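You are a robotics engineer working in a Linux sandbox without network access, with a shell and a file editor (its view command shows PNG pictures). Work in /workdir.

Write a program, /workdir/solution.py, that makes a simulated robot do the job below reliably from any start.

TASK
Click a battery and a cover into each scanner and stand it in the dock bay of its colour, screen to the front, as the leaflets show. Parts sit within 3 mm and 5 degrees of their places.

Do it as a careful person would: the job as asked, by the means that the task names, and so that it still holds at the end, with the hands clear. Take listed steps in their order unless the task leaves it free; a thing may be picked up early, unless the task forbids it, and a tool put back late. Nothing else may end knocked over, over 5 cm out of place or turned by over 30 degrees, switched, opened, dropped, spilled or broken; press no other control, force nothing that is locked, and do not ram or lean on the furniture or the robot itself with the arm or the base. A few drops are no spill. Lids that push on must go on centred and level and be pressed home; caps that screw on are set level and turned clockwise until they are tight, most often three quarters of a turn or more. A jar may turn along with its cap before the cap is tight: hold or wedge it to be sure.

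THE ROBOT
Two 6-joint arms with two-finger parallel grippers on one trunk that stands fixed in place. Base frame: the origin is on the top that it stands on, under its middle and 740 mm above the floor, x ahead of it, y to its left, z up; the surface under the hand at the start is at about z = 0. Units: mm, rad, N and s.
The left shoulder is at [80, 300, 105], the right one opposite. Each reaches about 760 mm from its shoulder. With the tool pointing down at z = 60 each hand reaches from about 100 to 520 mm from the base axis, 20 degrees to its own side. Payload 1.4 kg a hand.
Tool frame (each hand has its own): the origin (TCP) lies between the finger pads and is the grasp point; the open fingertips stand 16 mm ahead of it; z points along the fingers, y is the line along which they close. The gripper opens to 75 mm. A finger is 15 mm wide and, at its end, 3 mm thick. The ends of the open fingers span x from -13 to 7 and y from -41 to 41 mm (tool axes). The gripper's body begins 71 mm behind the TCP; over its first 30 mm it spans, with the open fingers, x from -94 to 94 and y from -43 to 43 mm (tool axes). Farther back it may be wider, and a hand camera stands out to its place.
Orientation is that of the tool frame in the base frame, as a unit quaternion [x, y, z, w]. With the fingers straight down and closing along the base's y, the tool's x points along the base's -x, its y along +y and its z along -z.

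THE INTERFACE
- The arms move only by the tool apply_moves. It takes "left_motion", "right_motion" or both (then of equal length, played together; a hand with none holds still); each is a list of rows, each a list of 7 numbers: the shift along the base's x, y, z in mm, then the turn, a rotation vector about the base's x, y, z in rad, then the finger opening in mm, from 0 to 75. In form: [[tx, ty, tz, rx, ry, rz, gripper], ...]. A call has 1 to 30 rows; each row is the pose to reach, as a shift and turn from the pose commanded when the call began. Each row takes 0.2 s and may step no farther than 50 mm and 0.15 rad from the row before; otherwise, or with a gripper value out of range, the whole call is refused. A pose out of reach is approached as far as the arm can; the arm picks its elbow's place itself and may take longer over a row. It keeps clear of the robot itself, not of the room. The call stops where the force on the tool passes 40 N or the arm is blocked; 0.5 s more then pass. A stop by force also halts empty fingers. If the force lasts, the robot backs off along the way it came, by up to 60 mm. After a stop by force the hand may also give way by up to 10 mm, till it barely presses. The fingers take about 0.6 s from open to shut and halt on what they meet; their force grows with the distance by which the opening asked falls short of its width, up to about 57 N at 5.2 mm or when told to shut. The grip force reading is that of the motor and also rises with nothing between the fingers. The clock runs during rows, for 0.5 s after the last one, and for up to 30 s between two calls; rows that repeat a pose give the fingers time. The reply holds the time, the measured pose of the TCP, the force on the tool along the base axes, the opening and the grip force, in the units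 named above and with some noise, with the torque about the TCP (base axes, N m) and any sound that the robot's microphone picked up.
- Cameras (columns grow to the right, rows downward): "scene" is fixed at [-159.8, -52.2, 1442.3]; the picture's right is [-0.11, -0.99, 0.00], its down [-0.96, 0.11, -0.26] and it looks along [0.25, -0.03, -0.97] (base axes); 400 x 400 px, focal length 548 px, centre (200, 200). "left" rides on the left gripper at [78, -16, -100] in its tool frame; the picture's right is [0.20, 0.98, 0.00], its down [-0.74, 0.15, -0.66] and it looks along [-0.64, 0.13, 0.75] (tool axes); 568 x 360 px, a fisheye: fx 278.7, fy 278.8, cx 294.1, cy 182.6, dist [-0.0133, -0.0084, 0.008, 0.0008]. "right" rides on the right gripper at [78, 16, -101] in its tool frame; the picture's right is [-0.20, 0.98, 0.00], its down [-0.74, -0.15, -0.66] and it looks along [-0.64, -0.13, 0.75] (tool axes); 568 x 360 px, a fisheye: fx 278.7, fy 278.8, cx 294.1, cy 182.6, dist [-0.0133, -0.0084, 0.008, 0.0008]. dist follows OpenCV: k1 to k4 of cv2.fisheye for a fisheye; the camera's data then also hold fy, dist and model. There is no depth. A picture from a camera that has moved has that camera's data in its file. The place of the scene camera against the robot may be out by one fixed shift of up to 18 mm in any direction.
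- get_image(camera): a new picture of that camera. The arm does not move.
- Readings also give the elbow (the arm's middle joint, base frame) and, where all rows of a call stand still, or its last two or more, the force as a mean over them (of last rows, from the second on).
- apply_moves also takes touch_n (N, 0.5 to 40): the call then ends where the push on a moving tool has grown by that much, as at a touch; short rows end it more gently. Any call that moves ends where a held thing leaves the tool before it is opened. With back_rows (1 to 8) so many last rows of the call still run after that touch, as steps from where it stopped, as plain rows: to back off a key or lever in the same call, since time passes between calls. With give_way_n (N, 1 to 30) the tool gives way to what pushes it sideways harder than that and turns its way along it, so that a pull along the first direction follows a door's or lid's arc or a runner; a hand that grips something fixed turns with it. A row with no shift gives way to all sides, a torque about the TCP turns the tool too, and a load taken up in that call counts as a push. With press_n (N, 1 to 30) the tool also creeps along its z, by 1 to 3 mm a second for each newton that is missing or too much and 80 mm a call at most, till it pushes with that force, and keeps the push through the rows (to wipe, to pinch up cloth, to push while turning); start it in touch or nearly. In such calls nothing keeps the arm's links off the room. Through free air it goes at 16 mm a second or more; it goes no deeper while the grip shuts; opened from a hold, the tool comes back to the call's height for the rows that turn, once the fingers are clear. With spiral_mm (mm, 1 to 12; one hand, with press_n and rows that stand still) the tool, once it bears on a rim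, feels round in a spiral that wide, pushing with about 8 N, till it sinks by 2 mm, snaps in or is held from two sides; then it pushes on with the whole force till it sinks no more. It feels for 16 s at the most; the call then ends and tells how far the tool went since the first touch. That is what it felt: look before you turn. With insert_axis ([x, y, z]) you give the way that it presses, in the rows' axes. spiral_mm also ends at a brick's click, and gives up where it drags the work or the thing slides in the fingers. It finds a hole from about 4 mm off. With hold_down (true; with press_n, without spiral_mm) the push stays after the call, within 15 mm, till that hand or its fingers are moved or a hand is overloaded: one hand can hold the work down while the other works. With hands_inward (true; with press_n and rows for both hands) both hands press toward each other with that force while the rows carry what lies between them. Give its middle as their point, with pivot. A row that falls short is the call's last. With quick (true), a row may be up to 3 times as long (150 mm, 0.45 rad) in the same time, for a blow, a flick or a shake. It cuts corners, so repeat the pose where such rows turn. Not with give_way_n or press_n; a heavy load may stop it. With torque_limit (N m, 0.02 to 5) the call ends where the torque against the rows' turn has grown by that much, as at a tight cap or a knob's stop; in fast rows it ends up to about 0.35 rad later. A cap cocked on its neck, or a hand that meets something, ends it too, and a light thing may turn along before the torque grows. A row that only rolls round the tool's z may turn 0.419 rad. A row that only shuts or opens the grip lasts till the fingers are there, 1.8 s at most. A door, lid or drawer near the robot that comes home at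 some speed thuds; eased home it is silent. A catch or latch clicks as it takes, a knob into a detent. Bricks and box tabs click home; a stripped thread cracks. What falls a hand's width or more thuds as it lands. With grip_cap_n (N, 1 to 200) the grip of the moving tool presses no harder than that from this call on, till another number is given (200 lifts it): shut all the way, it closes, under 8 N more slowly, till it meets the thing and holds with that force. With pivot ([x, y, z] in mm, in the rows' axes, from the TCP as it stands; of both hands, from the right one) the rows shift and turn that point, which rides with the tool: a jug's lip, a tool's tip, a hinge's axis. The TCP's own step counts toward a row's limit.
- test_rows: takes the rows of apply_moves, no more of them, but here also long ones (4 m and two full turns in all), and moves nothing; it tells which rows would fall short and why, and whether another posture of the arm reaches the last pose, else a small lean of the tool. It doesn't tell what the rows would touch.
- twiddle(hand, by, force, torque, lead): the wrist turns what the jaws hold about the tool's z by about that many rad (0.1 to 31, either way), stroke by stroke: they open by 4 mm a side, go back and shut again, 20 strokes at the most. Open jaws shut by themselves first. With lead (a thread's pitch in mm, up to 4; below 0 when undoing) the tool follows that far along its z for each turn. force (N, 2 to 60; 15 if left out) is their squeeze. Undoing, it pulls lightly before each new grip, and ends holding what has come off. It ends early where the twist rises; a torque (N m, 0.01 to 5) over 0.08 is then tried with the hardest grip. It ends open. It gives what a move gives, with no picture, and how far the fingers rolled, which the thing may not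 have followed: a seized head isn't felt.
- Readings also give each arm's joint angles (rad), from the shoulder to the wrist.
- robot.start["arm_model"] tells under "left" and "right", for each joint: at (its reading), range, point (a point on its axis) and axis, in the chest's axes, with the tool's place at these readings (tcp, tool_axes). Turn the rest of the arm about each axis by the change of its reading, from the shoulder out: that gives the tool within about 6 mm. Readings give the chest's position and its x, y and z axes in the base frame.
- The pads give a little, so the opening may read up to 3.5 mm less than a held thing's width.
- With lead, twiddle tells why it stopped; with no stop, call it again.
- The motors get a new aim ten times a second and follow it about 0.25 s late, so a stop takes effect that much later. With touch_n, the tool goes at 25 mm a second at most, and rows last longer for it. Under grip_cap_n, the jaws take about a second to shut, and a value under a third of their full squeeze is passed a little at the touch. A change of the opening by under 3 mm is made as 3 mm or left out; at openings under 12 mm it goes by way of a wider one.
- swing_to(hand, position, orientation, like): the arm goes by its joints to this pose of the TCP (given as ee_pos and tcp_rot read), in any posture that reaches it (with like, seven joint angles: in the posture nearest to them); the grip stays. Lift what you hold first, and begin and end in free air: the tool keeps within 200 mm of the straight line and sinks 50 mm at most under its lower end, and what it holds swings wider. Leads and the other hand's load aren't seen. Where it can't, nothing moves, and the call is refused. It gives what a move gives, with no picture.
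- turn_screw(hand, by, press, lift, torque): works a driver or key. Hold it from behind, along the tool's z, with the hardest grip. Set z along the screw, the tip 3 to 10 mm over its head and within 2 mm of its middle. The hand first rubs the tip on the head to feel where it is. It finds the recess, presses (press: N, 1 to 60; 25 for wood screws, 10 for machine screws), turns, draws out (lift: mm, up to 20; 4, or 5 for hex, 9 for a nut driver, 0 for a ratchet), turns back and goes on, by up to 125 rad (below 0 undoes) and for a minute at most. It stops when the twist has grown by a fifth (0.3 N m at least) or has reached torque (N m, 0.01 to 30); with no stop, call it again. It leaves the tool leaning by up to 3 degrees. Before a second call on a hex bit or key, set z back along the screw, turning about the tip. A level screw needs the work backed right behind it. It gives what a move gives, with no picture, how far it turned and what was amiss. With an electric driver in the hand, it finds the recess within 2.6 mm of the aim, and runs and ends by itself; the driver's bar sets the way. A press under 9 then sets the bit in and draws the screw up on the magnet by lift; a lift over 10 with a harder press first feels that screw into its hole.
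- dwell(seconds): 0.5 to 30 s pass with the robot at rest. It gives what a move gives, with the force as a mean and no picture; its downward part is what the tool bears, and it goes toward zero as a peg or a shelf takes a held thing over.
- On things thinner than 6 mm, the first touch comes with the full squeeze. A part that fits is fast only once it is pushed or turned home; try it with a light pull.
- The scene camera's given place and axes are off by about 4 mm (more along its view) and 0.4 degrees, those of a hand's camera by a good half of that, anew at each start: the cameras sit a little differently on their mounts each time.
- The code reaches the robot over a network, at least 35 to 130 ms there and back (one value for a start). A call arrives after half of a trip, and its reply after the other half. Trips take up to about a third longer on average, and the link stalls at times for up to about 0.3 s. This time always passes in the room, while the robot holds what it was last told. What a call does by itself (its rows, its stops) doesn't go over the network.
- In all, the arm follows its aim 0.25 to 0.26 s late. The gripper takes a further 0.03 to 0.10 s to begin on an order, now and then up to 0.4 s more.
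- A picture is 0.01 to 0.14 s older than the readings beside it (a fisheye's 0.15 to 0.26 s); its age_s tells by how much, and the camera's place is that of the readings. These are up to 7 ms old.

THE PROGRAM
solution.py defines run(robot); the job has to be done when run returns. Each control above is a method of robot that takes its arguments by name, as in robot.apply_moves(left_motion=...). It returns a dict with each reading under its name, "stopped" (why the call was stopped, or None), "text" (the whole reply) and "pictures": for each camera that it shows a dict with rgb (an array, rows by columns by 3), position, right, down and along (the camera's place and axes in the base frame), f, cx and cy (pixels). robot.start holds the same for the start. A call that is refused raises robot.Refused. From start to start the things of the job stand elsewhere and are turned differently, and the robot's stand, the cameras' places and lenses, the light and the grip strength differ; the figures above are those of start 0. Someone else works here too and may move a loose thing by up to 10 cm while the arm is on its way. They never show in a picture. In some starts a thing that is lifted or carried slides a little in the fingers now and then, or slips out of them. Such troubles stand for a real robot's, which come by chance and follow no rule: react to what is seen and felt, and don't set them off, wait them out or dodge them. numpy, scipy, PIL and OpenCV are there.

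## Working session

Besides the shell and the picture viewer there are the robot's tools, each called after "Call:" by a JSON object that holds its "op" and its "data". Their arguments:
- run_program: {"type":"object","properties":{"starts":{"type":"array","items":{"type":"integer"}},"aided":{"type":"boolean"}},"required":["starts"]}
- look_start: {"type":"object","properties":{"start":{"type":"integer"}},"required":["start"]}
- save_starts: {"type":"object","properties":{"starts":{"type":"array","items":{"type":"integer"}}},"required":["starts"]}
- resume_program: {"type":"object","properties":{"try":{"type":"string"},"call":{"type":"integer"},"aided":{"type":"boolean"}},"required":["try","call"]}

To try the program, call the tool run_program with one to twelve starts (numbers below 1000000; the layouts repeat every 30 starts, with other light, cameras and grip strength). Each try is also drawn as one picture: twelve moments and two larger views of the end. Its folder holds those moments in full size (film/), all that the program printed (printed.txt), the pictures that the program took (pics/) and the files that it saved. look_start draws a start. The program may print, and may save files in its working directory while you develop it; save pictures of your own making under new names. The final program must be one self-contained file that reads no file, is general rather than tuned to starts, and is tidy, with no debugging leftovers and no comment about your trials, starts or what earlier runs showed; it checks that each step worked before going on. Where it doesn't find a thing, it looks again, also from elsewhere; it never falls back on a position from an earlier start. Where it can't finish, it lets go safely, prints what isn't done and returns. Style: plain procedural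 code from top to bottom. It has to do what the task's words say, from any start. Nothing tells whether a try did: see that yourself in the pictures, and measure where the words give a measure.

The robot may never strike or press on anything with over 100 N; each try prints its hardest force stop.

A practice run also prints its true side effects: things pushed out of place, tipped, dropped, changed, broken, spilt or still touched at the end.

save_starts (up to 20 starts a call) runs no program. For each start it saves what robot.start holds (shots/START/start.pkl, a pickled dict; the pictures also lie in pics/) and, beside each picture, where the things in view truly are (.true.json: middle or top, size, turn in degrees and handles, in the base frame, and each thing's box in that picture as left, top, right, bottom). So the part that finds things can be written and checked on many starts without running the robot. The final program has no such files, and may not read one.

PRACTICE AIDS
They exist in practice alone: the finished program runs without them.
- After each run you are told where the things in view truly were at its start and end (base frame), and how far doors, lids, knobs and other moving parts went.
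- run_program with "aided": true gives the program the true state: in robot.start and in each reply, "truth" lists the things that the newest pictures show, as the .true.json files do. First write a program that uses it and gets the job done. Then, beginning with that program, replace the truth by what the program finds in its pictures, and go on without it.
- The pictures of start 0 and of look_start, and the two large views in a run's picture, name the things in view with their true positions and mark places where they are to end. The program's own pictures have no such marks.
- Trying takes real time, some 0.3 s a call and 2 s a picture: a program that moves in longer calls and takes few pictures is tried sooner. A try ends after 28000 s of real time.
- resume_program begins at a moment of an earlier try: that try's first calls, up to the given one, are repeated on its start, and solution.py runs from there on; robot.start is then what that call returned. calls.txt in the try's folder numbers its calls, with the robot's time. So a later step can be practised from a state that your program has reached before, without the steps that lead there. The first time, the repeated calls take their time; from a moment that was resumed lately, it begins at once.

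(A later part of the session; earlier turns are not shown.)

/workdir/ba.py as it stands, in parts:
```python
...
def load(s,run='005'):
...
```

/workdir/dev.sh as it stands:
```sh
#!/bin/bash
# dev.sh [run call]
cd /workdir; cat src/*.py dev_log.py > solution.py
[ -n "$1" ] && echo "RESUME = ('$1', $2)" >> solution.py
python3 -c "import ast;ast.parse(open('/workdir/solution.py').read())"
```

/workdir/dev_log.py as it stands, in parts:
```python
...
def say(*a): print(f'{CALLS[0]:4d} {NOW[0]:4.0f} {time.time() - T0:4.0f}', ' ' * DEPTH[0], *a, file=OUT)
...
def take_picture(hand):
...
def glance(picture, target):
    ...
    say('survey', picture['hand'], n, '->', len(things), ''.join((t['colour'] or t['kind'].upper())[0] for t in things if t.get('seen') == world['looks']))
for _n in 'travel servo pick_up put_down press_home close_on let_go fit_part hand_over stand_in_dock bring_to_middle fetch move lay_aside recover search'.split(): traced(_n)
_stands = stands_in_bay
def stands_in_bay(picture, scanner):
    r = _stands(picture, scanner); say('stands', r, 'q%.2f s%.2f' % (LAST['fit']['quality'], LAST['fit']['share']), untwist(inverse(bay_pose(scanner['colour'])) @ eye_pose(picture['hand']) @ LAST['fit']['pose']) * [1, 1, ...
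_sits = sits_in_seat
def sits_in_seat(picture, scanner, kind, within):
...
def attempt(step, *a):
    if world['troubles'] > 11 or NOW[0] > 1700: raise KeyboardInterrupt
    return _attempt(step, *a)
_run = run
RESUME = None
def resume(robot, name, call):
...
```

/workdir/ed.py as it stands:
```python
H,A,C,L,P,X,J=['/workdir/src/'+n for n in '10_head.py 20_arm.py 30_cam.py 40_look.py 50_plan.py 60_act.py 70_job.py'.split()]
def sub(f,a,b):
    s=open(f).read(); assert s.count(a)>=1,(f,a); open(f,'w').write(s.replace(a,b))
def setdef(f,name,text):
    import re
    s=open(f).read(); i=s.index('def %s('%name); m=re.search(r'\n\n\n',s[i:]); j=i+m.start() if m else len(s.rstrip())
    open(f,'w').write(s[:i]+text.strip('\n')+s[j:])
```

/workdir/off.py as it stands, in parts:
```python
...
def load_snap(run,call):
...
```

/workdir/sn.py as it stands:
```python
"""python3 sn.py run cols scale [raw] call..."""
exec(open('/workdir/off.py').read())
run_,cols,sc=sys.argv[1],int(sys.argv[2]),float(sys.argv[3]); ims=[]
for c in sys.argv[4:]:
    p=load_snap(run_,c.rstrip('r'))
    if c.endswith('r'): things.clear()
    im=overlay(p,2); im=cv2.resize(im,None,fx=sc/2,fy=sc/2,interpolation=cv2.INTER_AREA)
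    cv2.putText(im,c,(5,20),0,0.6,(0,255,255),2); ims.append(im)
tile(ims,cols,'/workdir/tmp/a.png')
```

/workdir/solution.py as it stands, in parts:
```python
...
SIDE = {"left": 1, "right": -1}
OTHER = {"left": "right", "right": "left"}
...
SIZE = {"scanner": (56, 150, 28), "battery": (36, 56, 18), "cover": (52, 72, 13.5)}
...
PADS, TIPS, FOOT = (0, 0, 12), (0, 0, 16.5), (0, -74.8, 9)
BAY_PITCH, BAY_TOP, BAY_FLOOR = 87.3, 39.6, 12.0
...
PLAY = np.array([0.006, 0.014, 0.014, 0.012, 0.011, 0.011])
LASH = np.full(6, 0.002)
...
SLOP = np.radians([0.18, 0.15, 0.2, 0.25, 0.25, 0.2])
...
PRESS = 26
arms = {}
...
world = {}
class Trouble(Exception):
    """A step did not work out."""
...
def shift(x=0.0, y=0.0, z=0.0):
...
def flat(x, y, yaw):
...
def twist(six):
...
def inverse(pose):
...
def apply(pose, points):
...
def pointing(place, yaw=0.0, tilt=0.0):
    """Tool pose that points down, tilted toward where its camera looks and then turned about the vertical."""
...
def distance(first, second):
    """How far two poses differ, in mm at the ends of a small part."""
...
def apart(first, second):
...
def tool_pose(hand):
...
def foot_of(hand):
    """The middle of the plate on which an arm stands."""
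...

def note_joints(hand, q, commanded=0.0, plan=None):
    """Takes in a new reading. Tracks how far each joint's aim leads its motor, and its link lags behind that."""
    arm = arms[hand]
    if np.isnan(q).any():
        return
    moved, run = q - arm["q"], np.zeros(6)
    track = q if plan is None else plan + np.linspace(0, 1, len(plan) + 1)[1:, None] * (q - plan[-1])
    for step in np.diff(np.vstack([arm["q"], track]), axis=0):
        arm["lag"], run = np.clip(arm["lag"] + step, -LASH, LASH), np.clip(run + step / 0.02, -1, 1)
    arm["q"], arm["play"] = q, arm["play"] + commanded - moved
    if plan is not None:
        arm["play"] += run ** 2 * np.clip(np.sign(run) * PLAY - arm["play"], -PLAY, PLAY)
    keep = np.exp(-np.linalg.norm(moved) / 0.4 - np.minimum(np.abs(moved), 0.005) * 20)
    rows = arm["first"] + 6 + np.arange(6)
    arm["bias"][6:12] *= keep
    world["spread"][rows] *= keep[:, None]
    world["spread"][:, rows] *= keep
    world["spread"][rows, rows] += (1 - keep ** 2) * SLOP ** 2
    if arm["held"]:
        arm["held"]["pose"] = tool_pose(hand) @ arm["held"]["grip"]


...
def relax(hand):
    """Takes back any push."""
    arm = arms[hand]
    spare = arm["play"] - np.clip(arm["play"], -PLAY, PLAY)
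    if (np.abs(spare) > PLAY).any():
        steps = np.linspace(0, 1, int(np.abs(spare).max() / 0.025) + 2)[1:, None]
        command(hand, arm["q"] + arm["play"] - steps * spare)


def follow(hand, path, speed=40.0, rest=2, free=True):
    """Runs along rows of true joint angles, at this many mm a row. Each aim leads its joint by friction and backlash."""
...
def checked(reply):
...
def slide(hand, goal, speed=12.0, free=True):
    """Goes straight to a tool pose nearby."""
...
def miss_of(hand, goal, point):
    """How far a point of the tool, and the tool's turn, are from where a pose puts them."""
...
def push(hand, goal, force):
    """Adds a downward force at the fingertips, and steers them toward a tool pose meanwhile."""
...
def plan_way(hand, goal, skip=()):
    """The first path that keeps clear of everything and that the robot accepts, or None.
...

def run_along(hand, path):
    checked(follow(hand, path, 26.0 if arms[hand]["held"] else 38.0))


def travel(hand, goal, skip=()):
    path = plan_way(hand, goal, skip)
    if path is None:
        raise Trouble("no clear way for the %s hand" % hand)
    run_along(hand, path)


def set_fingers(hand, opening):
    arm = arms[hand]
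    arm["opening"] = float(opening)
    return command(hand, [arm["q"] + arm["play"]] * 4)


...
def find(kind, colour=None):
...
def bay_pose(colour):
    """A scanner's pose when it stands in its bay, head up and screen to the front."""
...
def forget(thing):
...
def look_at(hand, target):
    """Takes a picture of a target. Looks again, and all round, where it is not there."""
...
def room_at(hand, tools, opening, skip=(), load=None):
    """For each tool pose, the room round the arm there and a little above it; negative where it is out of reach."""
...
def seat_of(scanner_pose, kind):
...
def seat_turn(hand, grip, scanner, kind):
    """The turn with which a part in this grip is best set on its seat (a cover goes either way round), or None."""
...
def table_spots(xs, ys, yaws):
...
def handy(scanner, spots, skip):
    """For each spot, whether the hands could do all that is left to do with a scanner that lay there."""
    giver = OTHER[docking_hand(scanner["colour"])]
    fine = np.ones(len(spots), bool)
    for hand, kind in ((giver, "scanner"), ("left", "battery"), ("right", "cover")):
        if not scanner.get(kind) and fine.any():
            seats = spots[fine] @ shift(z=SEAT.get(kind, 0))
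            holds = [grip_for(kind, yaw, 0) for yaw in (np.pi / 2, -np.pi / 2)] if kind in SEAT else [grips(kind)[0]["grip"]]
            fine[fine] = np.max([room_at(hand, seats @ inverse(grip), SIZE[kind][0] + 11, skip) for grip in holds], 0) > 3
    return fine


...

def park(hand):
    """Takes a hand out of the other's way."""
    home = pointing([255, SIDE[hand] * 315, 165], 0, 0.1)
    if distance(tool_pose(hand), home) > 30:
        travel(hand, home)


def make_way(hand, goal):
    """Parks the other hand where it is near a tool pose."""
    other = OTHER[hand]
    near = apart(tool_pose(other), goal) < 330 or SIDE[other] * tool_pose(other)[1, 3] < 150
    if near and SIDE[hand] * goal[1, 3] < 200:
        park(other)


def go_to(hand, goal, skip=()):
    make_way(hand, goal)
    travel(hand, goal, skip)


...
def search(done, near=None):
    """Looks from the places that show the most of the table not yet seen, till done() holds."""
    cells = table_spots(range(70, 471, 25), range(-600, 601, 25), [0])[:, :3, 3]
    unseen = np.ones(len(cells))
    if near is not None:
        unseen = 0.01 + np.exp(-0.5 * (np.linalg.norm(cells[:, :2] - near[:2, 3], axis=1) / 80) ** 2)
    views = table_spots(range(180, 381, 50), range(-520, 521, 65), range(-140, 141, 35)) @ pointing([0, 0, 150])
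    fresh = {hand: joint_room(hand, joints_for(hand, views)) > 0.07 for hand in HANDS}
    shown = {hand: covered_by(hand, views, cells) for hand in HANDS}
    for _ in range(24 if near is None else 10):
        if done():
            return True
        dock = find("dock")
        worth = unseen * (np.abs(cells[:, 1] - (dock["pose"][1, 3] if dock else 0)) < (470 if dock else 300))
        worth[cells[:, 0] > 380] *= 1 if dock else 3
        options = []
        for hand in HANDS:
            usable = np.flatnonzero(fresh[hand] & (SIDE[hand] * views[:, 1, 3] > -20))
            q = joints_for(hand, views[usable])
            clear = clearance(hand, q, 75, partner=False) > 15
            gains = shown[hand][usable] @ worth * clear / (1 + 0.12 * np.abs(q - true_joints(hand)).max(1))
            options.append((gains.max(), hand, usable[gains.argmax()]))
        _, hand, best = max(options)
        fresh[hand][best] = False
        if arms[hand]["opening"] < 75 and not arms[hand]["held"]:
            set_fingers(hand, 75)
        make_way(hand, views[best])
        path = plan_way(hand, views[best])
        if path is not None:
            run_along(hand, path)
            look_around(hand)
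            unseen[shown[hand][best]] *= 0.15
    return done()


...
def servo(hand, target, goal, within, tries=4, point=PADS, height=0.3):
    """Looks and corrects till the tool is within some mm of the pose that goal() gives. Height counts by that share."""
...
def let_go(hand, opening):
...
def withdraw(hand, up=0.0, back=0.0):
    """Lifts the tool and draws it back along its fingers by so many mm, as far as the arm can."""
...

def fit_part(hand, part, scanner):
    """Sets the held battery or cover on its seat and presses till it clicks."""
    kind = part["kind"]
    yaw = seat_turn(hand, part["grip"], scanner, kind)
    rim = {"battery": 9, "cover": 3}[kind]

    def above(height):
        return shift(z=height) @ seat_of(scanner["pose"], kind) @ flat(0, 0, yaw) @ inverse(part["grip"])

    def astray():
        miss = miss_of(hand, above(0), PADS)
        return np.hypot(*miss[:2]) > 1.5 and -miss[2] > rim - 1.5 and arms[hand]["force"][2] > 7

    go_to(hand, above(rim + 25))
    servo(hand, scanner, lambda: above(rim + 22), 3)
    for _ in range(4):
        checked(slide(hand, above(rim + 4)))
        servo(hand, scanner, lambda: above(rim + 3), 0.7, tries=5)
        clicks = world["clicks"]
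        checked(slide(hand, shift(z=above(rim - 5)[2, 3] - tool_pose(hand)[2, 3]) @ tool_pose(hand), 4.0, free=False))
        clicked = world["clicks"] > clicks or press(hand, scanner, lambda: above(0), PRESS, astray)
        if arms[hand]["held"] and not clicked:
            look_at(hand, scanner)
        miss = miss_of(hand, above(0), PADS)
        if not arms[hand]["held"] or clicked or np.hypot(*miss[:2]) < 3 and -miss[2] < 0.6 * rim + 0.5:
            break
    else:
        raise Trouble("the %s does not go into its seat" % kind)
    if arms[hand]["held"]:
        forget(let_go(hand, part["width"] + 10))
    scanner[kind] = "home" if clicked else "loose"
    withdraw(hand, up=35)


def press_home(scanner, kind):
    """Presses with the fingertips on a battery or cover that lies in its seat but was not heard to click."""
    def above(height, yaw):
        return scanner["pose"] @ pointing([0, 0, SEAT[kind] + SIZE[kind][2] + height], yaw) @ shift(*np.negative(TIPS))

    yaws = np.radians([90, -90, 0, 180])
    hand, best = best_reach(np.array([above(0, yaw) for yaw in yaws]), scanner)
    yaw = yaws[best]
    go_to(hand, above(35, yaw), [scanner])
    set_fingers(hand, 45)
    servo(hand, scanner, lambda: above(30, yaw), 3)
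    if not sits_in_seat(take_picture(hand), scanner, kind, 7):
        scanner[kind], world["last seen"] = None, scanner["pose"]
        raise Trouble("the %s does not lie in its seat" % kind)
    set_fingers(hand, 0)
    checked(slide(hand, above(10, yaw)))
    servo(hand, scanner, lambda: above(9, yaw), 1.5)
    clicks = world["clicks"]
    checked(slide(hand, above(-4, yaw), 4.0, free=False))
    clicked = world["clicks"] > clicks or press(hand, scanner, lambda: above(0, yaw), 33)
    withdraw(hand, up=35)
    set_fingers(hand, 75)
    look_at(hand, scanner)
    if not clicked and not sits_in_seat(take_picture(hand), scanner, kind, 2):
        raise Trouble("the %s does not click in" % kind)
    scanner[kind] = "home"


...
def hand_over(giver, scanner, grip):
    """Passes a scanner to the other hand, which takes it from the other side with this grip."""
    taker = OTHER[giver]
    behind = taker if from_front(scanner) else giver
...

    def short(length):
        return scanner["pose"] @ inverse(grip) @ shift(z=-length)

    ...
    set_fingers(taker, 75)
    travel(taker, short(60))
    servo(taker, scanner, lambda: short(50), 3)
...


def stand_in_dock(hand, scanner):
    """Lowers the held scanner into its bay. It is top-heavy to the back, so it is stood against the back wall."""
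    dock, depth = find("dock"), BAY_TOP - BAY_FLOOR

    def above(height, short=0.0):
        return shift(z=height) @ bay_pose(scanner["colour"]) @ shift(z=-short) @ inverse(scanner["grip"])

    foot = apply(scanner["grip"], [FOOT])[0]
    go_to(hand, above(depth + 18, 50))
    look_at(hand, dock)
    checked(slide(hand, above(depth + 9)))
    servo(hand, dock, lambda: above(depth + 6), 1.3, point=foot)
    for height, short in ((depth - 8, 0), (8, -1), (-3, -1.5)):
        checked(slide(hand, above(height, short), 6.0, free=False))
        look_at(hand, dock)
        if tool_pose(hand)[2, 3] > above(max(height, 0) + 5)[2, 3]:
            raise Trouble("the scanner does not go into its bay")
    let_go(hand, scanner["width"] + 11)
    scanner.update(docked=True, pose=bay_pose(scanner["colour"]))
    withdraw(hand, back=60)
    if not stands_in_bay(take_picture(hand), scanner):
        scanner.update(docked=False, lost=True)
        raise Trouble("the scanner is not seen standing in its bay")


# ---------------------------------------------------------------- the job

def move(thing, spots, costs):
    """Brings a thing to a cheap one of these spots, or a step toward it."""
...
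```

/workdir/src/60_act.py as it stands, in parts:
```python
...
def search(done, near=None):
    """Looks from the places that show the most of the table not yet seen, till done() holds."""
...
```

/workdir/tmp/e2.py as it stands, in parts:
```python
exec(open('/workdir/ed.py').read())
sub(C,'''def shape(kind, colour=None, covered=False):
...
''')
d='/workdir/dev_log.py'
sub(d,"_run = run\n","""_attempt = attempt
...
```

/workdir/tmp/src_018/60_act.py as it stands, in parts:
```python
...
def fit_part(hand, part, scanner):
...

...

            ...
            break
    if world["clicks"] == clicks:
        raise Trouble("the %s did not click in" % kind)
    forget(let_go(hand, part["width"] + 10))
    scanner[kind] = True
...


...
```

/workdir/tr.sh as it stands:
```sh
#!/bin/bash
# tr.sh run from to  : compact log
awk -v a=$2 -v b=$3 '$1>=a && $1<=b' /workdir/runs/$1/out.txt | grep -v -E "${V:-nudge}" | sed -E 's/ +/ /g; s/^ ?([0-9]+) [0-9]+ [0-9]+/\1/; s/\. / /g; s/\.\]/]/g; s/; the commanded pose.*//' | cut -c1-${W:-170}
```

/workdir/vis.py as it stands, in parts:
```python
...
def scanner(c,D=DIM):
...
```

```bash
cd /workdir && for r in 020_start45 020_start49 020_start52; do echo $r; awk '/stand_in_dock/{f=1} f&&/look|stands|let_go/{print} /stands/{f=0; print "--"}' runs/$r/out.txt | sed -E 's/ +/ /g; s/^ ?([0-9]+) [0-9]+ [0-9]+/\1/; s/change \[[^]]*\]//; s/look dock\[[^]]*\]//' | cut -c1-130 | tail -n 36; done | head -90
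```

```text
020_start45
163  q0.83 s0.67  REL [ 0.6 41.9 -57.9 1.4 -1. 0.8] F [-3.6 2.8 -5.1]
165  q0.62 s0.23  REL [ 0.8 36.2 0.9 -0.2 0.5 -0.2] F [-3.7 0.5 -5.2]
167  q0.65 s0.24  REL [-0.7 34.7 -0.2 0.2 0.5 -0.5] F [-2.6 1.1 -3.5]
169  q0.85 s0.41  REL [ 0.4 15.7 -0.9 0.5 -0.3 0.4] F [ 3.1 -1.5 -0.1]
171  q0.89 s0.43  REL [ 0.2 5. -0.3 0.6 -0.2 0.4] F [ 2.9 -2.9 -1. ]
173  q0.91 s0.44  REL [-0.1 -0.1 -0.2 0.2 0.1 0. ] F [ 3.1 -1.3 1.8]
173 let_go left 67
177 stands True q0.99 s0.81 [ 0.27 -0.44 -1.43 -0.58 0.34 -0.09] [407.03 -11.83]
--
363  q0.88 s0.76  REL [ -0.3 43.5 -56.5 0.7 -0.8 0.5] F [-1.9 2.7 -4.5]
365  q0.85 s0.49  REL [ 0.7 35.8 -2.8 0.5 -0.1 0. ] F [-3.5 3.9 -5.9]
370  q0.87 s0.46  REL [-0.1 33.4 0.3 0.5 -0.1 0.4] F [ 1.5 -0.8 -2.3]
372  q0.88 s0.64  REL [ 0.3 9.6 -0.8 1. -0. 0.8] F [ 4.3 -4.2 -0.1]
375  q0.89 s0.67  REL [ 0.4 0.2 -0.6 0.9 0. 0.7] F [ 3.7 -4.2 -0.8]
378  q0.89 s0.66  REL [ 0.2 -0.2 0.2 0. -0.1 0.1] F [ 2.3 -3.1 3.4]
378 let_go left 67
381 stands True q0.94 s0.82 [ 0.99 0.55 -0.82 -0.57 1.62 -0.28] [407.1 -13. ]
--
580  q0.84 s0.67  REL [ -1.9 40.6 -58.1 1.4 0.6 -1.1] F [-2.4 -3.3 -4.7]
582  q0.94 s0.39  REL [-0.9 38.4 1.8 -0.4 0.3 -0.1] F [-3.2 -3.8 -5.1]
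589  q0.94 s0.45  REL [ 0.2 34.2 -0. 0.3 0.1 -0.1] F [-2.5 -1.9 -3.5]
591  q0.87 s0.60  REL [-0.8 12.2 -0.8 0.5 -0.4 -0.6] F [ 4.2 3.3 -1. ]
594  q0.87 s0.63  REL [-0.8 2.5 -0.8 0.7 -0.1 -0.7] F [ 2.9 3.8 -0.8]
597  q0.87 s0.65  REL [-0.9 -0.1 -0.8 0.3 -0.1 -0.1] F [1.6 2.9 2.6]
597 let_go right 67
601 stands True q0.82 s0.82 [-0.49 0.49 4.12 3.76 0.77 0.07] [407.01 -13.09]
--
781  q0.83 s0.56  REL [ -3.8 42.4 -54.5 0.9 0.3 -1.4] F [-2.4 -1.7 -6.2]
783  q0.85 s0.18  REL [-2.6 35.9 -1.1 0.4 -0.1 -0.2] F [-2.3 -0.2 -3.1]
785  q0.83 s0.20  REL [-0.5 34.5 -0.4 0.5 0. 0.1] F [-2.6 -0.7 -3.9]
787  q0.77 s0.35  REL [-0.4 18.5 -0.5 0.2 -0. -0.2] F [ 3.6 1.6 -0.6]
789  q0.78 s0.37  REL [-0.5 7.3 -0.5 0.2 -0. -0.1] F [ 3.1 1.5 -0.8]
791  q0.82 s0.40  REL [-0.5 -0.6 -0.3 -0. 0.3 0. ] F [2.2 2.8 1.5]
791 let_go right 67
794 stands True q0.87 s0.81 [-1.01 -1.61 -1.55 -0.29 0.24 -0.11] [406.98 -13.18]
--
020_start49
203  q0.88 s0.29  REL [ 0. 34.7 -0.3 0.2 0.2 0.5] F [-3.6 1.1 -3.8]
205  q0.88 s0.45  REL [-1. 15.7 -0.7 0.4 0. 0.2] F [ 5. -1.4 -0.4]
208  q0.87 s0.47  REL [-1. 4.9 -0.5 0.4 -0. 0.2] F [ 4. -0.1 -0.6]
210  q0.86 s0.48  REL [-1. -0.4 -0.3 -0.1 0. -0. ] F [ 2.2 -0.5 1.6]
210 let_go left 67
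213 stands True q0.93 s0.82 [-1.55 -0.87 3.23 4.04 -0.59 0.15] [457.35 138.45]
--
371  q0.91 s0.77  REL [ 1. 43.7 -53.2 1.3 -0.6 0.9] F [-3.4 0.6 -5.3]
373  q0.90 s0.60  REL [-0.2 31. -4.9 1.2 -0.5 0.2] F [-2.8 1.2 -4.8]
376  q0.89 s0.47  REL [ 1.1 30.3 -0.5 0.4 0.9 0. ] F [ 3.1 -1. -3.2]
378  q0.89 s0.44  REL [-0.2 36.4 0.3 -0.4 0.7 -0.4] F [ 2.3 -0.9 -2.1]
381  q0.90 s0.60  REL [ 0.8 17.8 -0.7 0.1 0. -0. ] F [ 2.2 -0.7 -0.9]
383  q0.89 s0.64  REL [ 0.7 5.1 -0.6 0.2 -0. 0. ] F [ 1.1 -0.3 -0.3]
385  q0.88 s0.66  REL [ 0.7 -0.4 -0.8 0.2 -0. 0.1] F [ 0.3 -0.5 3.6]
385 let_go left 67
389 stands True q1.00 s0.80 [-0.12 -1.1 -3.01 -0.86 -0.39 0.12] [457.23 138.24]
--
515  q0.86 s0.73  REL [ 2.8 43.1 -56.6 1.1 -0.8 0.9] F [-4.5 2.9 -5.5]
517  q0.84 s0.57  REL [-0.6 34.4 -1.4 0.5 0.1 -0.1] F [-5.2 2.6 -5.8]
524  q0.83 s0.58  REL [ 2.2 30.4 -1.8 0.9 1.2 0.6] F [-2.1 1.6 -5.1]
528  q0.85 s0.56  REL [-0.2 34.6 -0.2 0.6 -0.8 0.4] F [-0.2 0.4 -4.1]
530  q0.85 s0.70  REL [ 0.6 10.9 -0.7 0.8 0.1 0.5] F [ 4.9 -2.6 -0.7]
533  q0.85 s0.74  REL [ 0.6 0. -0.8 0.9 0.1 0.6] F [ 4.5 -3.4 0.2]
536  q0.85 s0.74  REL [ 0.6 -0.4 -0.5 -0.1 -0.1 0. ] F [ 2.6 -2.4 4.2]
536 let_go left 67
539 stands True q0.79 s0.81 [ 0.69 -0.72 -1.01 0.01 0.23 -0.12] [457.05 138.37]
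--
700  q0.79 s0.68  REL [ 1.6 39. -55.4 1.3 -0.6 1.2] F [-3.1 5.2 -5.5]
702  q0.82 s0.55  REL [ 2.6 35.8 -1.5 0.4 0.2 0.4] F [-5.2 4.6 -6.1]
705  q0.83 s0.55  REL [-0.2 33.2 -0.5 0.7 -0.2 0.2] F [-0.6 0.5 -2.2]
707  q0.82 s0.65  REL [ 0.7 8.2 -0.7 0.7 0.3 0.7] F [ 5.9 -4.7 -0.3]
710  q0.81 s0.65  REL [ 0.6 0.9 -0.5 0.8 0.1 0.8] F [ 5.1 -4.6 1.2]
713  q0.82 s0.64  REL [ 0.4 0.3 -0.1 0.2 -0.3 0.1] F [ 3.8 -3.4 4.2]
713 let_go left 67
717 stands True q0.82 s0.82 [ 1.1 -0.28 -1.63 -0.36 0.44 -0.18] [456.9 138.36]
--
020_start52
164  q0.89 s0.69  REL [ 0.2 40.5 -57.8 1.4 -1.4 0.9] F [-3.8 2.6 -4.4]
166  q0.62 s0.26  REL [ 1.4 38. 1.1 0.1 0. 0.3] F [-0.9 0.6 -3.4]
169  q0.86 s0.37  REL [-0.1 32.2 -2.7 1.1 0.3 0.4] F [-2.5 1.7 -3.5]
173  q0.85 s0.32  REL [ 0.1 32.4 -0. 0.7 0.3 0.6] F [ 4.3 -4.4 0.7]
175  q0.83 s0.45  REL [ 0.6 11.3 -0.4 0.5 -0.2 0.7] F [ 5.9 -3.1 -0.6]
178  q0.82 s0.48  REL [ 0.4 0.2 -0.2 0.5 -0.1 0.6] F [ 5. -3.2 -0.6]
181  q0.82 s0.48  REL [-0.1 -1. 0.3 0. -0.1 0.1] F [ 3.3 -4.3 2.2]
181 let_go left 67
184 stands True q0.96 s0.82 [ 0.73 -1.46 0.18 -0.03 -0.45 0. ] [455.77 -63.99]
--
330  q0.89 s0.73  REL [ -4. 40.8 -58.1 1.5 0.8 -1.2] F [-3.6 -4.1 -5. ]
332  q0.90 s0.55  REL [-0.2 35.7 -0.4 0.3 -0.1 -0.3] F [-5.1 -3.1 -5.2]
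334  q0.86 s0.73  REL [-0.6 9.2 -0.2 0.7 -0.1 -0.6] F [4.5 5.1 0.2]
337  q0.85 s0.76  REL [-0.6 -0.2 0. 0.6 0. -0.5] F [ 4.8 5.2 -0.1]
340  q0.86 s0.76  REL [-0.6 -0.7 0.1 -0.2 0. 0.2] F [4.1 3.5 3.3]
```

```bash
cd /workdir && ./tr.sh 020_start48 170 200 | cut -c1-150; python3 sn.py 020_start48 2 1.3 178 178r; python3 - <<'E'
import re,glob
for r in sorted(glob.glob('/workdir/runs/020_*')):
    L=open(r+'/out.txt').read().split('\n'); o=[]
    for i,l in enumerate(L):
        m=re.search(r'fit_part (\w+) (\w+)\[.*?\] \w+\[\s*(-?[\d.]+)\s+(-?[\d.]+)',l)
        if m:
            x,y=float(m[3]),float(m[4]); rr=((x-60)**2+(y-(300 if m[1]=='left' else -300))**2)**.5
            n=0;t='';c0=int(l.split()[0])
            for k in L[i+1:]:
                if 'TROUBLE' in k: t='T'; break
                if 'let_go' in k: break
            o.append('%s%d:%d%s'%(m[2][0],rr,int(k.split()[0])-c0,t))
    print(r[-2:],*o)
E
```

```text
174 hold q0.80 s0.76 gap 55.8 change [-0 -0.01 0.01 -0.01 -0.01 -0.01]
174 look dock[456 -61] q0.64 s0.25 change [ 0.01 -2.05 -1.77 -0.26 0.15 -0.15] REL [-0.8 37.8 3.2 -0.5 0.8 -0.7] F [ 5.2 -3 -0.1]
178 hold q0.80 s0.75 gap 55.8 change [ 0 0.01 0.01 -0 -0 -0 ]
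178 look dock[456 -61] q0.57 s0.29 change [ 0 0 -0 -0 0 -0] REL [ 0 33.6 0.2 0.1 0.4 -0.4] F [-4.1 2.3 -4.2]
180 hold q0.80 s0.76 gap 55.8 change [-0.01 0.01 -0.01 -0.03 0 0 ]
180 look dock[456 -61] q0.54 s0.29 change [ 0 -0 -0 -0 -0 -0] REL [-0.1 33.8 0.5 0 0.4 -0.5] F [-4.1 2.3 -4.2]
181 survey left 11 -> 11 
181 TROUBLE the dock is not where it was
181 truth s(459,69,120 90/90) s(273,-231,14 -96/0) s(297,87,14 103/0) s(279,-133,14 -91/0) b(156,54,9 -68/0) c(130,-182,7 -107/0) b(236,234,9 -104/0) 
181 recover
184 search fn [456 -61 0]
184 travel left [255 315 165]
189 survey right 11 -> 11 DbCCy
189 stand_in_dock left redscanner[243 313]
189 travel right [ 255 -315 165]
191 travel left [402 69 173] [.]
194 hold q0.82 s0.81 gap 55.8 change [ 0 -0 0.03 -0.03 -0.01 -0 ]
194 look dock[456 -62] q0.85 s0.69 change [ 0.29 2.43 0.76 0.18 -0.16 0.25] REL [ 0.7 40.6 -56.3 0.8 -0.6 0.6] F [-3.2 3 -5.3]
195 servo left dock[456 -62] fn 1.3
196 hold q0.79 s0.77 gap 55.8 change [-0.01 -0.01 -0.01 0.11 0 -0 ]
196 look dock[456 -62] q0.80 s0.30 change [-0.16 0.47 -0.51 0 0.03 0.03] REL [ 6 33.9 -2.8 1.1 0.6 0.6] F [-5.5 3 -6.3]
199 hold q0.80 s0.75 gap 55.8 change [-0 0.01 -0.01 -0.07 -0 -0 ]
199 look dock[456 -62] q0.84 s0.34 change [ 0.33 0.75 0.6 0.1 -0.07 -0.01] REL [ 0.4 32.9 -1.1 0.1 -0.6 0.3] F [ 2.8 -1.8 -1.9]
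45 b317:25 c367:30 b473:52 c229:35 b342:44 c378:36 b407:49 c303:28
46 b345:18 c345:17 b328:20 c361:26 b294:41 c399:21 b294:16 c398:18
47 b394:22 c353:49 b360:23 c359:22 b304:27 c457:46
48 b397:22 c364:26 b379:24 c343:19 b357:15 c360:19 b360:33
49 b346:25 c345:33 b344:23 c345:40 b377:15 c343:13 b340:20 c451:33
50 b419:23 c313:20 b395:19 c329:20 b326:32 c405:27 b313:21 c410:19
51 b366:18 c355:26 b345:17 c343:35 b276:25 c437:22 b356:13
52 b401:33 c345:35 b367:21 c294:19 b297:21 c400:38 b361:31 c362:34
53 b306:44 c440:40 b487:23 b295:20 c428:31 b405:23 c383:26
54 b327:31 c377:17 b479:43 c239:28T
55 b460:38 c266:42T
56 b336:18 c365:24 b344:27 c377:24 b344:46 c374:6T c374:13 b437:42T
```

View /workdir/tmp/a.png

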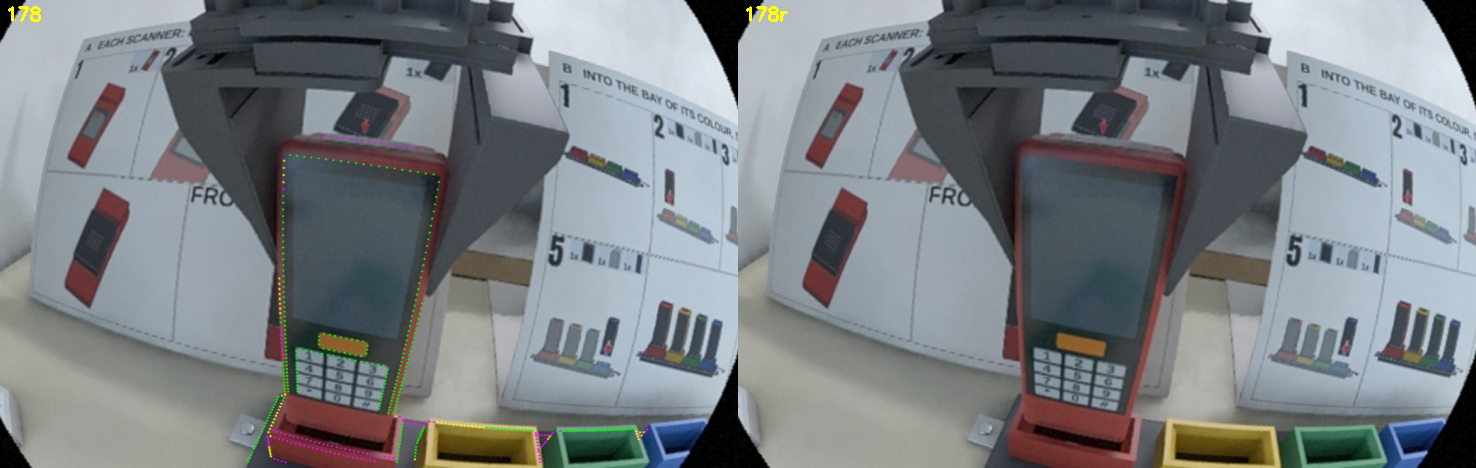

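```bash
cd /workdir && for r in 46 48 51 52; do echo == $r; grep -E 'REFUSED|TROUBLE|pick_up|STOP|thud' runs/020_start$r/out.txt | sed -E 's/ +/ /g; s/^ ?([0-9]+) [0-9]+ [0-9]+/\1/; s/\. / /g; s/; the commanded pose.*//' | grep -B1 -E 'REFUSED|STOP' | grep -v '^--' | cut -c1-140 | head -14; done; ./tr.sh 020_start46 222 244 | cut -c1-200
```

```text
== 46
154 pick_up right cover[ 139 -438.] way0.0
165 REFUSED row 3, 4 (row 3: the arm would meet the robot's body; short by 5.0 mm and 0.0 rad; no clear posture reaches the last pose from h
202 pick_up left redscanner[232 1.] way0.4
238 STOP stopped in row 11 (right hand): the held thing left the tool
577 pick_up left yellowscanner[200 -29.] way0.6
589 STOP stopped in row 5 (left hand): the held thing left the tool
== 48
272 pick_up right cover[ 131 -181.] way0.2
280 REFUSED row 4 (row 4: the arm would meet the robot's body; short by 12.0 mm and 0.0 rad; no clear posture reaches the last pose from her
282 pick_up left cover[ 131 -181.] way0.0
285 REFUSED row 24 (row 24: the arm would meet the other arm; short by 14.0 mm and 0.017 rad; no clear posture reaches the last pose from he
286 REFUSED row 24 (row 24: the arm would meet the other arm; short by 19.0 mm and 0.0 rad; no clear posture reaches the last pose from here
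287 REFUSED row 22, 24 (row 22: joint 4 at its end (1 is at the shoulder); short by 11.0 mm and 0.035 rad; no clear posture reaches the last
288 REFUSED row 24 (row 24: the arm would meet the other arm; short by 19.0 mm and 0.0 rad; no clear posture reaches the last pose from here
289 REFUSED row 23, 24 (row 23: joint 4 at its end (1 is at the shoulder); short by 12.0 mm and 0.052 rad; no clear posture reaches the last
290 REFUSED row 24 (row 24: the arm would meet the other arm; short by 21.0 mm and 0.0 rad; no clear posture reaches the last pose from here
291 REFUSED row 22, 24 (row 22: joint 4 at its end (1 is at the shoulder); short by 22.0 mm and 0.087 rad; no clear posture reaches the last
292 REFUSED row 24 (row 24: the arm would meet the other arm; short by 22.0 mm and 0.0 rad; no clear posture reaches the last pose from here
293 REFUSED row 23, 24 (row 23: joint 4 at its end (1 is at the shoulder); short by 12.0 mm and 0.052 rad; no clear posture reaches the last
294 REFUSED row 23, 24 (row 23: joint 4 at its end (1 is at the shoulder); short by 9.0 mm and 0.035 rad; no clear posture reaches the last 
296 pick_up right cover[ 161 -364.] way1.2
== 51
594 pick_up right cover[ 156 -398.] way1.0
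603 REFUSED row 4 (row 4: the arm would meet the robot's body; short by 11.0 mm and 0.0 rad; no clear posture reaches the last pose from her
== 52
529 pick_up left battery[122 171.] way1.2
536 REFUSED row 4 (row 4: the arm would meet the robot's body; short by 7.0 mm and 0.0 rad; no clear posture reaches the last pose from here
222 hold q0.94 s0.61 gap 55.5 change [-0.03 -0.11 0.1 0.05 0.06 0.02]
223 travel right [237 -64 191]
225 servo right redscanner[234 6] fn 3
226 look redscanner[233 8] q1.00 s0.67 change [ 1.73 -2.72 1.56 -0.51 0.13 0.63] 
228 look redscanner[233 8] q1.00 s0.70 change [ 0.1 0.02 1.57 -0.24 0.19 0.04] 
229 servo right redscanner[233 8] fn 1.5
230 look redscanner[233 9] q1.00 s0.70 change [ 0.1 0.58 1.99 -0.27 0.2 -0.02] 
230 close_on right redscanner[233 9] 56
234 hold q0.99 s0.80 gap 55.7 change [-0.19 -0.1 0.47 -0.46 -0.06 -0.23]
234 stand_in_dock right redscanner[234 6]
234 travel left [255 315 165]
236 travel right [400 -32 172] [.]
238 STOP stopped in row 11 (right hand): the held thing left the tool
238 TROUBLE the move was stopped: the scanner slipped out of the fingers
238 truth s(377,45,19 93/179) s(276,-314,14 -83/0) s(260,179,14 -102/0) s(253,-221,14 -86/0) b(217,106,9 -83/0) c(258,-401,7 -88/0) b(362,267,9 -90/0) c(139,-438,7 -69/0)
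238 recover
240 search fn [338 -8 0]
244 stands False q0.00 s0.00 [-0 0 -0 -0 -0 -0] [ 455.89 -162.46]
244 survey right 11 -> 11 DybCB
```

```bash
cd /workdir && cp -r src tmp/src_020
cat > /tmp/e1.py <<'E'
exec(open('/workdir/ed.py').read())
# fade slop
setdef(A,'note_joints','''
def fade(hand, keep):
    """Lets go of a share of what is known about how the joints give."""
    rows = arms[hand]["first"] + 6 + np.arange(6)
    arms[hand]["bias"][6:12] *= keep
    world["spread"][rows] *= keep[:, None]
    world["spread"][:, rows] *= keep
    world["spread"][rows, rows] += (1 - keep ** 2) * SLOP ** 2


def note_joints(hand, q, commanded=0.0, plan=None):
    """Takes in a new reading. Tracks how far each joint's aim leads its motor, and its link lags behind that."""
    arm = arms[hand]
    if np.isnan(q).any():
        return
    moved, run = q - arm["q"], np.zeros(6)
    track = q if plan is None else plan + np.linspace(0, 1, len(plan) + 1)[1:, None] * (q - plan[-1])
    for step in np.diff(np.vstack([arm["q"], track]), axis=0):
        arm["lag"], run = np.clip(arm["lag"] + step, -LASH, LASH), np.clip(run + step / 0.02, -1, 1)
    arm["q"], arm["play"] = q, arm["play"] + commanded - moved
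    if plan is not None:
        arm["play"] += run ** 2 * np.clip(np.sign(run) * PLAY - arm["play"], -PLAY, PLAY)
    fade(hand, np.exp(-np.linalg.norm(moved) / 0.4 - np.minimum(np.abs(moved), 0.005) * 20))
    if arm["held"]:
        arm["held"]["pose"] = tool_pose(hand) @ arm["held"]["grip"]
''')
sub(A,'''        steps = np.linspace(0, 1, int(np.abs(spare).max() / 0.025) + 2)[1:, None]
''','''        steps = np.linspace(0, 1, int(np.abs(spare).max() / 0.025) + 2)[1:, None]
        fade(hand, np.full(6, 1 - min(1, np.abs(spare).max() / 0.08)))
''')
setdef(X,'make_way','''
def clear_way(hand, goal, skip=()):
    """A path to a tool pose, or None. First parks the other hand where that is near or in the way."""
    other = OTHER[hand]
    if apart(tool_pose(other), goal) < 300 or SIDE[other] * tool_pose(other)[1, 3] < 150 and SIDE[hand] * goal[1, 3] < 200:
        park(other)
    path = plan_way(hand, goal, skip)
    return plan_way(hand, goal, skip) if path is None and park(other) else path
''')
setdef(X,'park','''
def park(hand):
    """Takes a hand out of the other's way. Returns whether it had to move."""
    home = pointing([255, SIDE[hand] * 315, 165], 0, 0.1)
    away = distance(tool_pose(hand), home) > 30
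    if away:
        run_along(hand, plan_way(hand, home))
    return away
''')
setdef(X,'go_to','''
def go_to(hand, goal, skip=()):
    run_along(hand, clear_way(hand, goal, skip))
''')
setdef(A,'run_along','''
def run_along(hand, path):
    if path is None:
        raise Trouble("no clear way for the %s hand" % hand)
    checked(follow(hand, path, 26.0 if arms[hand]["held"] else 38.0))
''')
s=open(A).read(); i=s.index('def travel('); j=s.index('def set_fingers'); open(A,'w').write(s[:i]+s[j:])
sub(X,'travel(taker, short(60))','run_along(taker, plan_way(taker, short(60)))')
sub(X,'''        make_way(hand, views[best])
        path = plan_way(hand, views[best])
''','''        path = clear_way(hand, views[best])
''')
sub(X,'''    views = table_spots(range(180, 381, 50), range(-520, 521, 65), range(-140, 141, 35)) @ pointing([0, 0, 150])
''','''    spots = table_spots(range(180, 381, 50), range(-520, 521, 65), range(-140, 141, 35))
    views = np.vstack([spots @ pointing([0, 0, height]) for height in (150, 120)])
''')
sub(X,'''            options.append((gains.max(), hand, usable[gains.argmax()]))
        _, hand, best = max(options)
        fresh[hand][best] = False
''','''            options += zip(gains, [hand] * len(gains), usable)
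        _, hand, best = max(options)
        fresh[hand][best % len(spots)::len(spots)] = False
''')
sub(P,'''            fine[fine] = np.max([room_at(hand, seats @ inverse(grip), SIZE[kind][0] + 11, skip) for grip in holds], 0) > 3
''','''            room = np.max([room_at(hand, seats @ inverse(grip), SIZE[kind][0] + 11, skip) for grip in holds], 0)
            fine[fine] = (room > 3) & (np.linalg.norm(seats[:, :3, 3] - foot_of(hand), axis=1) < 445)
''')
setdef(X,'press','''
def press(hand, scanner, goal, limit, rim=np.inf):
    """Pushes down ever harder, up to a click or a force, while it steers toward the pose that goal() gives.

    Returns whether the tool was seen to be stuck on a rim of that height.
    """
    clicks, stuck = world["clicks"], False
    for _ in range(limit // 3):
        force = arms[hand]["force"][2]
        if glance(take_picture(hand), scanner):
            miss = miss_of(hand, goal(), PADS)
            aside, high = np.hypot(*miss[:2]), -miss[2]
            stuck = aside > 1.5 and high > rim - 1.5 or high > 0.6 * rim + 0.5
            if stuck and aside > 1.5 and force > 7:
                break
        if force > limit or push(hand, goal(), 4.0)["stopped"] or world["clicks"] > clicks:
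            break
    relax(hand)
    return stuck and world["clicks"] == clicks
''')
setdef(X,'fit_part','''
def fit_part(hand, part, scanner):
    """Sets the held battery or cover on its seat and presses till it clicks."""
    kind = part["kind"]
    yaw = seat_turn(hand, part["grip"], scanner, kind)
    rim = {"battery": 9, "cover": 3}[kind]

    def above(height):
        return shift(z=height) @ seat_of(scanner["pose"], kind) @ flat(0, 0, yaw) @ inverse(part["grip"])

    go_to(hand, above(rim + 25))
    servo(hand, scanner, lambda: above(rim + 22), 3)
    for _ in range(4):
        checked(slide(hand, above(rim + 6)))
        servo(hand, scanner, lambda: above(rim + 4), 0.7, tries=5)
        clicks = world["clicks"]
        slide(hand, shift(z=above(rim - 5)[2, 3] - tool_pose(hand)[2, 3]) @ tool_pose(hand), 4.0, free=False)
        if world["clicks"] > clicks or not part["hand"] or not press(hand, scanner, lambda: above(0), PRESS, rim) or not part["hand"]:
            break
    else:
        raise Trouble("the %s does not go into its seat" % kind)
    scanner[kind] = "home" if world["clicks"] > clicks else "loose"
    if part["hand"]:
        forget(let_go(hand, part["width"] + 10))
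    withdraw(hand, up=35)
''')
sub(X,'''    clicked = world["clicks"] > clicks or press(hand, scanner, lambda: above(0, yaw), 33)
''','''    if world["clicks"] == clicks:
        press(hand, scanner, lambda: above(0, yaw), 33)
''')
sub(X,'''    if not clicked and not sits_in_seat(take_picture(hand), scanner, kind, 2):
''','''    if world["clicks"] == clicks and not sits_in_seat(take_picture(hand), scanner, kind, 2):
        scanner[kind], world["last seen"] = None, scanner["pose"]
''')
setdef(X,'stand_in_dock','''
def stand_in_dock(hand, scanner):
    """Lowers the held scanner into its bay. It is top-heavy to the back, so its foot is set against the back wall."""
    dock, depth = find("dock"), BAY_TOP - BAY_FLOOR

    def above(height, back=0.0, lean=0.0):
        bent = shift(*FOOT) @ twist([0, 0, back, -lean, 0, 0]) @ shift(*np.negative(FOOT))
        return shift(z=height) @ bay_pose(scanner["colour"]) @ bent @ inverse(scanner["grip"])

    foot = apply(scanner["grip"], [FOOT])[0]
    go_to(hand, above(depth + 18, -50))
    look_at(hand, dock)
    checked(slide(hand, above(depth + 9)))
    servo(hand, dock, lambda: above(depth + 6), 1.3, point=foot)
    for height, back, lean in ((depth - 8, 1, 0), (10, 3, 0.02), (4, 4, 0.025), (-3, 4, 0.025)):
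        checked(slide(hand, above(height, back, lean), 6.0, free=False))
        look_at(hand, dock)
        if tool_pose(hand)[2, 3] > above(max(height, 0) + 5)[2, 3]:
            raise Trouble("the scanner does not go into its bay")
    let_go(hand, scanner["width"] + 11)
    scanner.update(docked=True, pose=bay_pose(scanner["colour"]))
    withdraw(hand, back=60)
    if not stands_in_bay(take_picture(hand), scanner):
        scanner.update(docked=False, lost=True)
        raise Trouble("the scanner is not seen standing in its bay")
''')
E
python3 /tmp/e1.py && python3 - <<'E'
s=open('/workdir/dev_log.py').read()
s=s.replace("for _n in 'travel servo","for _n in 'go_to park servo")
s=s.replace("""    r = _stands(picture, scanner); say(""","""    r = _stands(picture, scanner); r and say(""")
s=s.replace("if world['troubles'] > 11 or NOW[0] > 1700: raise KeyboardInterrupt","if world['troubles'] > 24 or NOW[0] > 2000 or RESUME and CALLS[0] > RESUME[1] + SPAN: raise KeyboardInterrupt")
s=s.replace("RESUME = None","RESUME = None; SPAN = 9999")
open('/workdir/dev_log.py','w').write(s)
open('/workdir/dev.sh','w').write('''#!/bin/bash
# dev.sh [run call [span]]
cd /workdir; cat src/*.py dev_log.py $X > solution.py
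[ -n "$1" ] && echo "RESUME = ('$1', $2); SPAN = ${3:-9999}" >> solution.py
python3 -c "import ast;ast.parse(open('/workdir/solution.py').read())"
''')
E
./dev.sh 020_start45 580 5
```

```text
(no output)
```

Call:
{"op": "resume_program", "data": {"try": "020_start45", "call": 580, "aided": true}}

```text
start 45: the program ran to its end; ended at 680 s after 25 calls; force stops 1, the hardest at 40 N; side effects: none; picture: runs/021_start45/film.png
truly, at the start (base frame, mm): parcel scanner middle [227.0, 29.0, 14.0], turned -101.0 degrees; parcel scanner middle [227.0, -141.0, 14.0], turned -84.0 degrees; parcel scanner middle [266.0, 136.0, 14.0], turned -83.0 degrees; parcel scanner middle [245.0, -60.0, 14.0], turned -88.0 degrees; scanner battery middle [93.0, 136.0, 9.0], turned 22.0 degrees; battery cover middle [202.0, -261.0, 7.0], turned 134.0 degrees; scanner battery middle [212.0, 342.0, 9.0], turned -80.0 degrees; battery cover middle [211.0, -361.0, 7.0], turned -83.0 degrees; scanner battery middle [271.0, 248.0, 9.0], turned 83.0 degrees; battery cover middle [350.0, -246.0, 7.0], turned -112.0 degrees; scanner battery middle [364.0, 321.0, 9.0], turned -73.0 degrees; battery cover middle [379.0, -377.0, 7.0], turned -108.0 degrees; leaflet middle [557.0, -254.0, 133.0], turned -89.0 degrees; leaflet middle [558.0, 209.0, 133.0], turned -91.0 degrees; trial parcel middle [745.0, 298.0, 25.0], turned 98.0 degrees; trial parcel middle [745.0, -352.0, 23.0], turned 83.0 degrees
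truly, at the end (base frame, mm): parcel scanner middle [410.0, 119.0, 87.0], turned 91.0 degrees; parcel scanner middle [410.0, 32.0, 87.0], turned 92.0 degrees; parcel scanner middle [415.0, -56.0, 87.0], turned 90.0 degrees; parcel scanner middle [245.0, -60.0, 14.0], turned -88.0 degrees; scanner battery middle [93.0, 136.0, 9.0], turned 22.0 degrees; battery cover middle [202.0, -261.0, 7.0], turned 134.0 degrees; scanner battery middle [415.0, 119.0, 87.0], turned 91.0 degrees; battery cover middle [421.0, 119.0, 87.0], turned -89.0 degrees; scanner battery middle [415.0, 32.0, 87.0], turned 92.0 degrees; battery cover middle [421.0, 32.0, 87.0], turned -88.0 degrees; scanner battery middle [420.0, -56.0, 87.0], turned 90.0 degrees; leaflet middle [557.0, -254.0, 133.0], turned -89.0 degrees; leaflet middle [558.0, 209.0, 133.0], turned -91.0 degrees
DEV ABORT
```

```bash
cd /workdir && W=200 V='nudge|hold' ./tr.sh 021_start45 0 9999 | sed -E 's/change \[[^]]*\]//'
```

```text
581 stand_in_dock right greenscanner[344 -58]
581 go_to right [352 -57 174]
584 look dock[407 -13] q0.85 s0.65  REL [ 0.6 43.1 -50.4 0.1 0.1 -0.5] F [ 2.1 3.4 -0.5]
585 servo right dock[407 -13] fn 1.3
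586 look dock[407 -13] q0.86 s0.40  REL [-2.4 37.5 1 -0.4 0.2 -0.3] F [-3.6 -3.1 -5.1]
589 look dock[407 -13] q0.92 s0.44  REL [ 1.1 33.9 -0.8 0.2 -0.2 0.2] F [-0.8 -0.4 -3.4]
592 look dock[407 -13] q0.86 s0.46  REL [-1 33.8 -0.1 0.1 0.6 -0.4] F [-2.2 -2 -4 ]
594 look dock[407 -13] q0.87 s0.60  REL [-0.8 13.9 -0.8 0.6 -0.3 -0.6] F [2.7 2.7 0.9]
596 look dock[407 -13] q0.86 s0.62  REL [-0.6 4.3 0.1 -0.2 -0.1 -0.5] F [4.2 3.2 0.1]
598 look dock[407 -13] q0.86 s0.63  REL [-0.9 0.1 0.9 -0.4 -0 -0.6] F [ 2.2 3.2 -0.3]
601 look dock[407 -13] q0.86 s0.63  REL [-0.9 -0.1 0.9 -1 -0 -0.1] F [2.4 2.2 2.3]
601 let_go right 67
605 stands True q0.83 s0.82 [-0.68 1.02 4.84 3.73 0.59 0.1 ] [406.98 -13.11]
605 END
```

```bash
cd /workdir && python3 - <<'E'
import json
d=json.load(open('shots/0/pics/000_scene.true.json')); print([k for k in d]); print(d['things'][0]); print({t['name'] for t in d['things']})
for k in d:
    if k!='things': print(k, str(d[k])[:600])
E
python3 - <<'E'
exec(open('/workdir/off.py').read())
ims=[]
for c in (584,592,605):
    p=load_snap('021_start45',c); im=(255*(p['rgb']/255.)**.6).astype(np.uint8)[::-1,::-1,::-1]
    ims.append(cv2.resize(im[210:360,130:430],None,fx=4,fy=4,interpolation=cv2.INTER_CUBIC))
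cv2.imwrite('tmp/a.png',np.vstack([ims[0],ims[2]]))
E
```

```text
['time_s', 'things']
{'name': 'parcel scanner', 'centre': [257.0, -79.0, 14.0], 'size': [56.0, 150.0, 28.0], 'yaw': -89.0, 'tilt': 0, 'foot_top_z': [0.0, 28.0], 'box': [185, 155, 212, 211]}
{'leaflet', 'parcel scanner', 'trial parcel', 'scanner battery', 'battery cover'}
time_s 0.0
```

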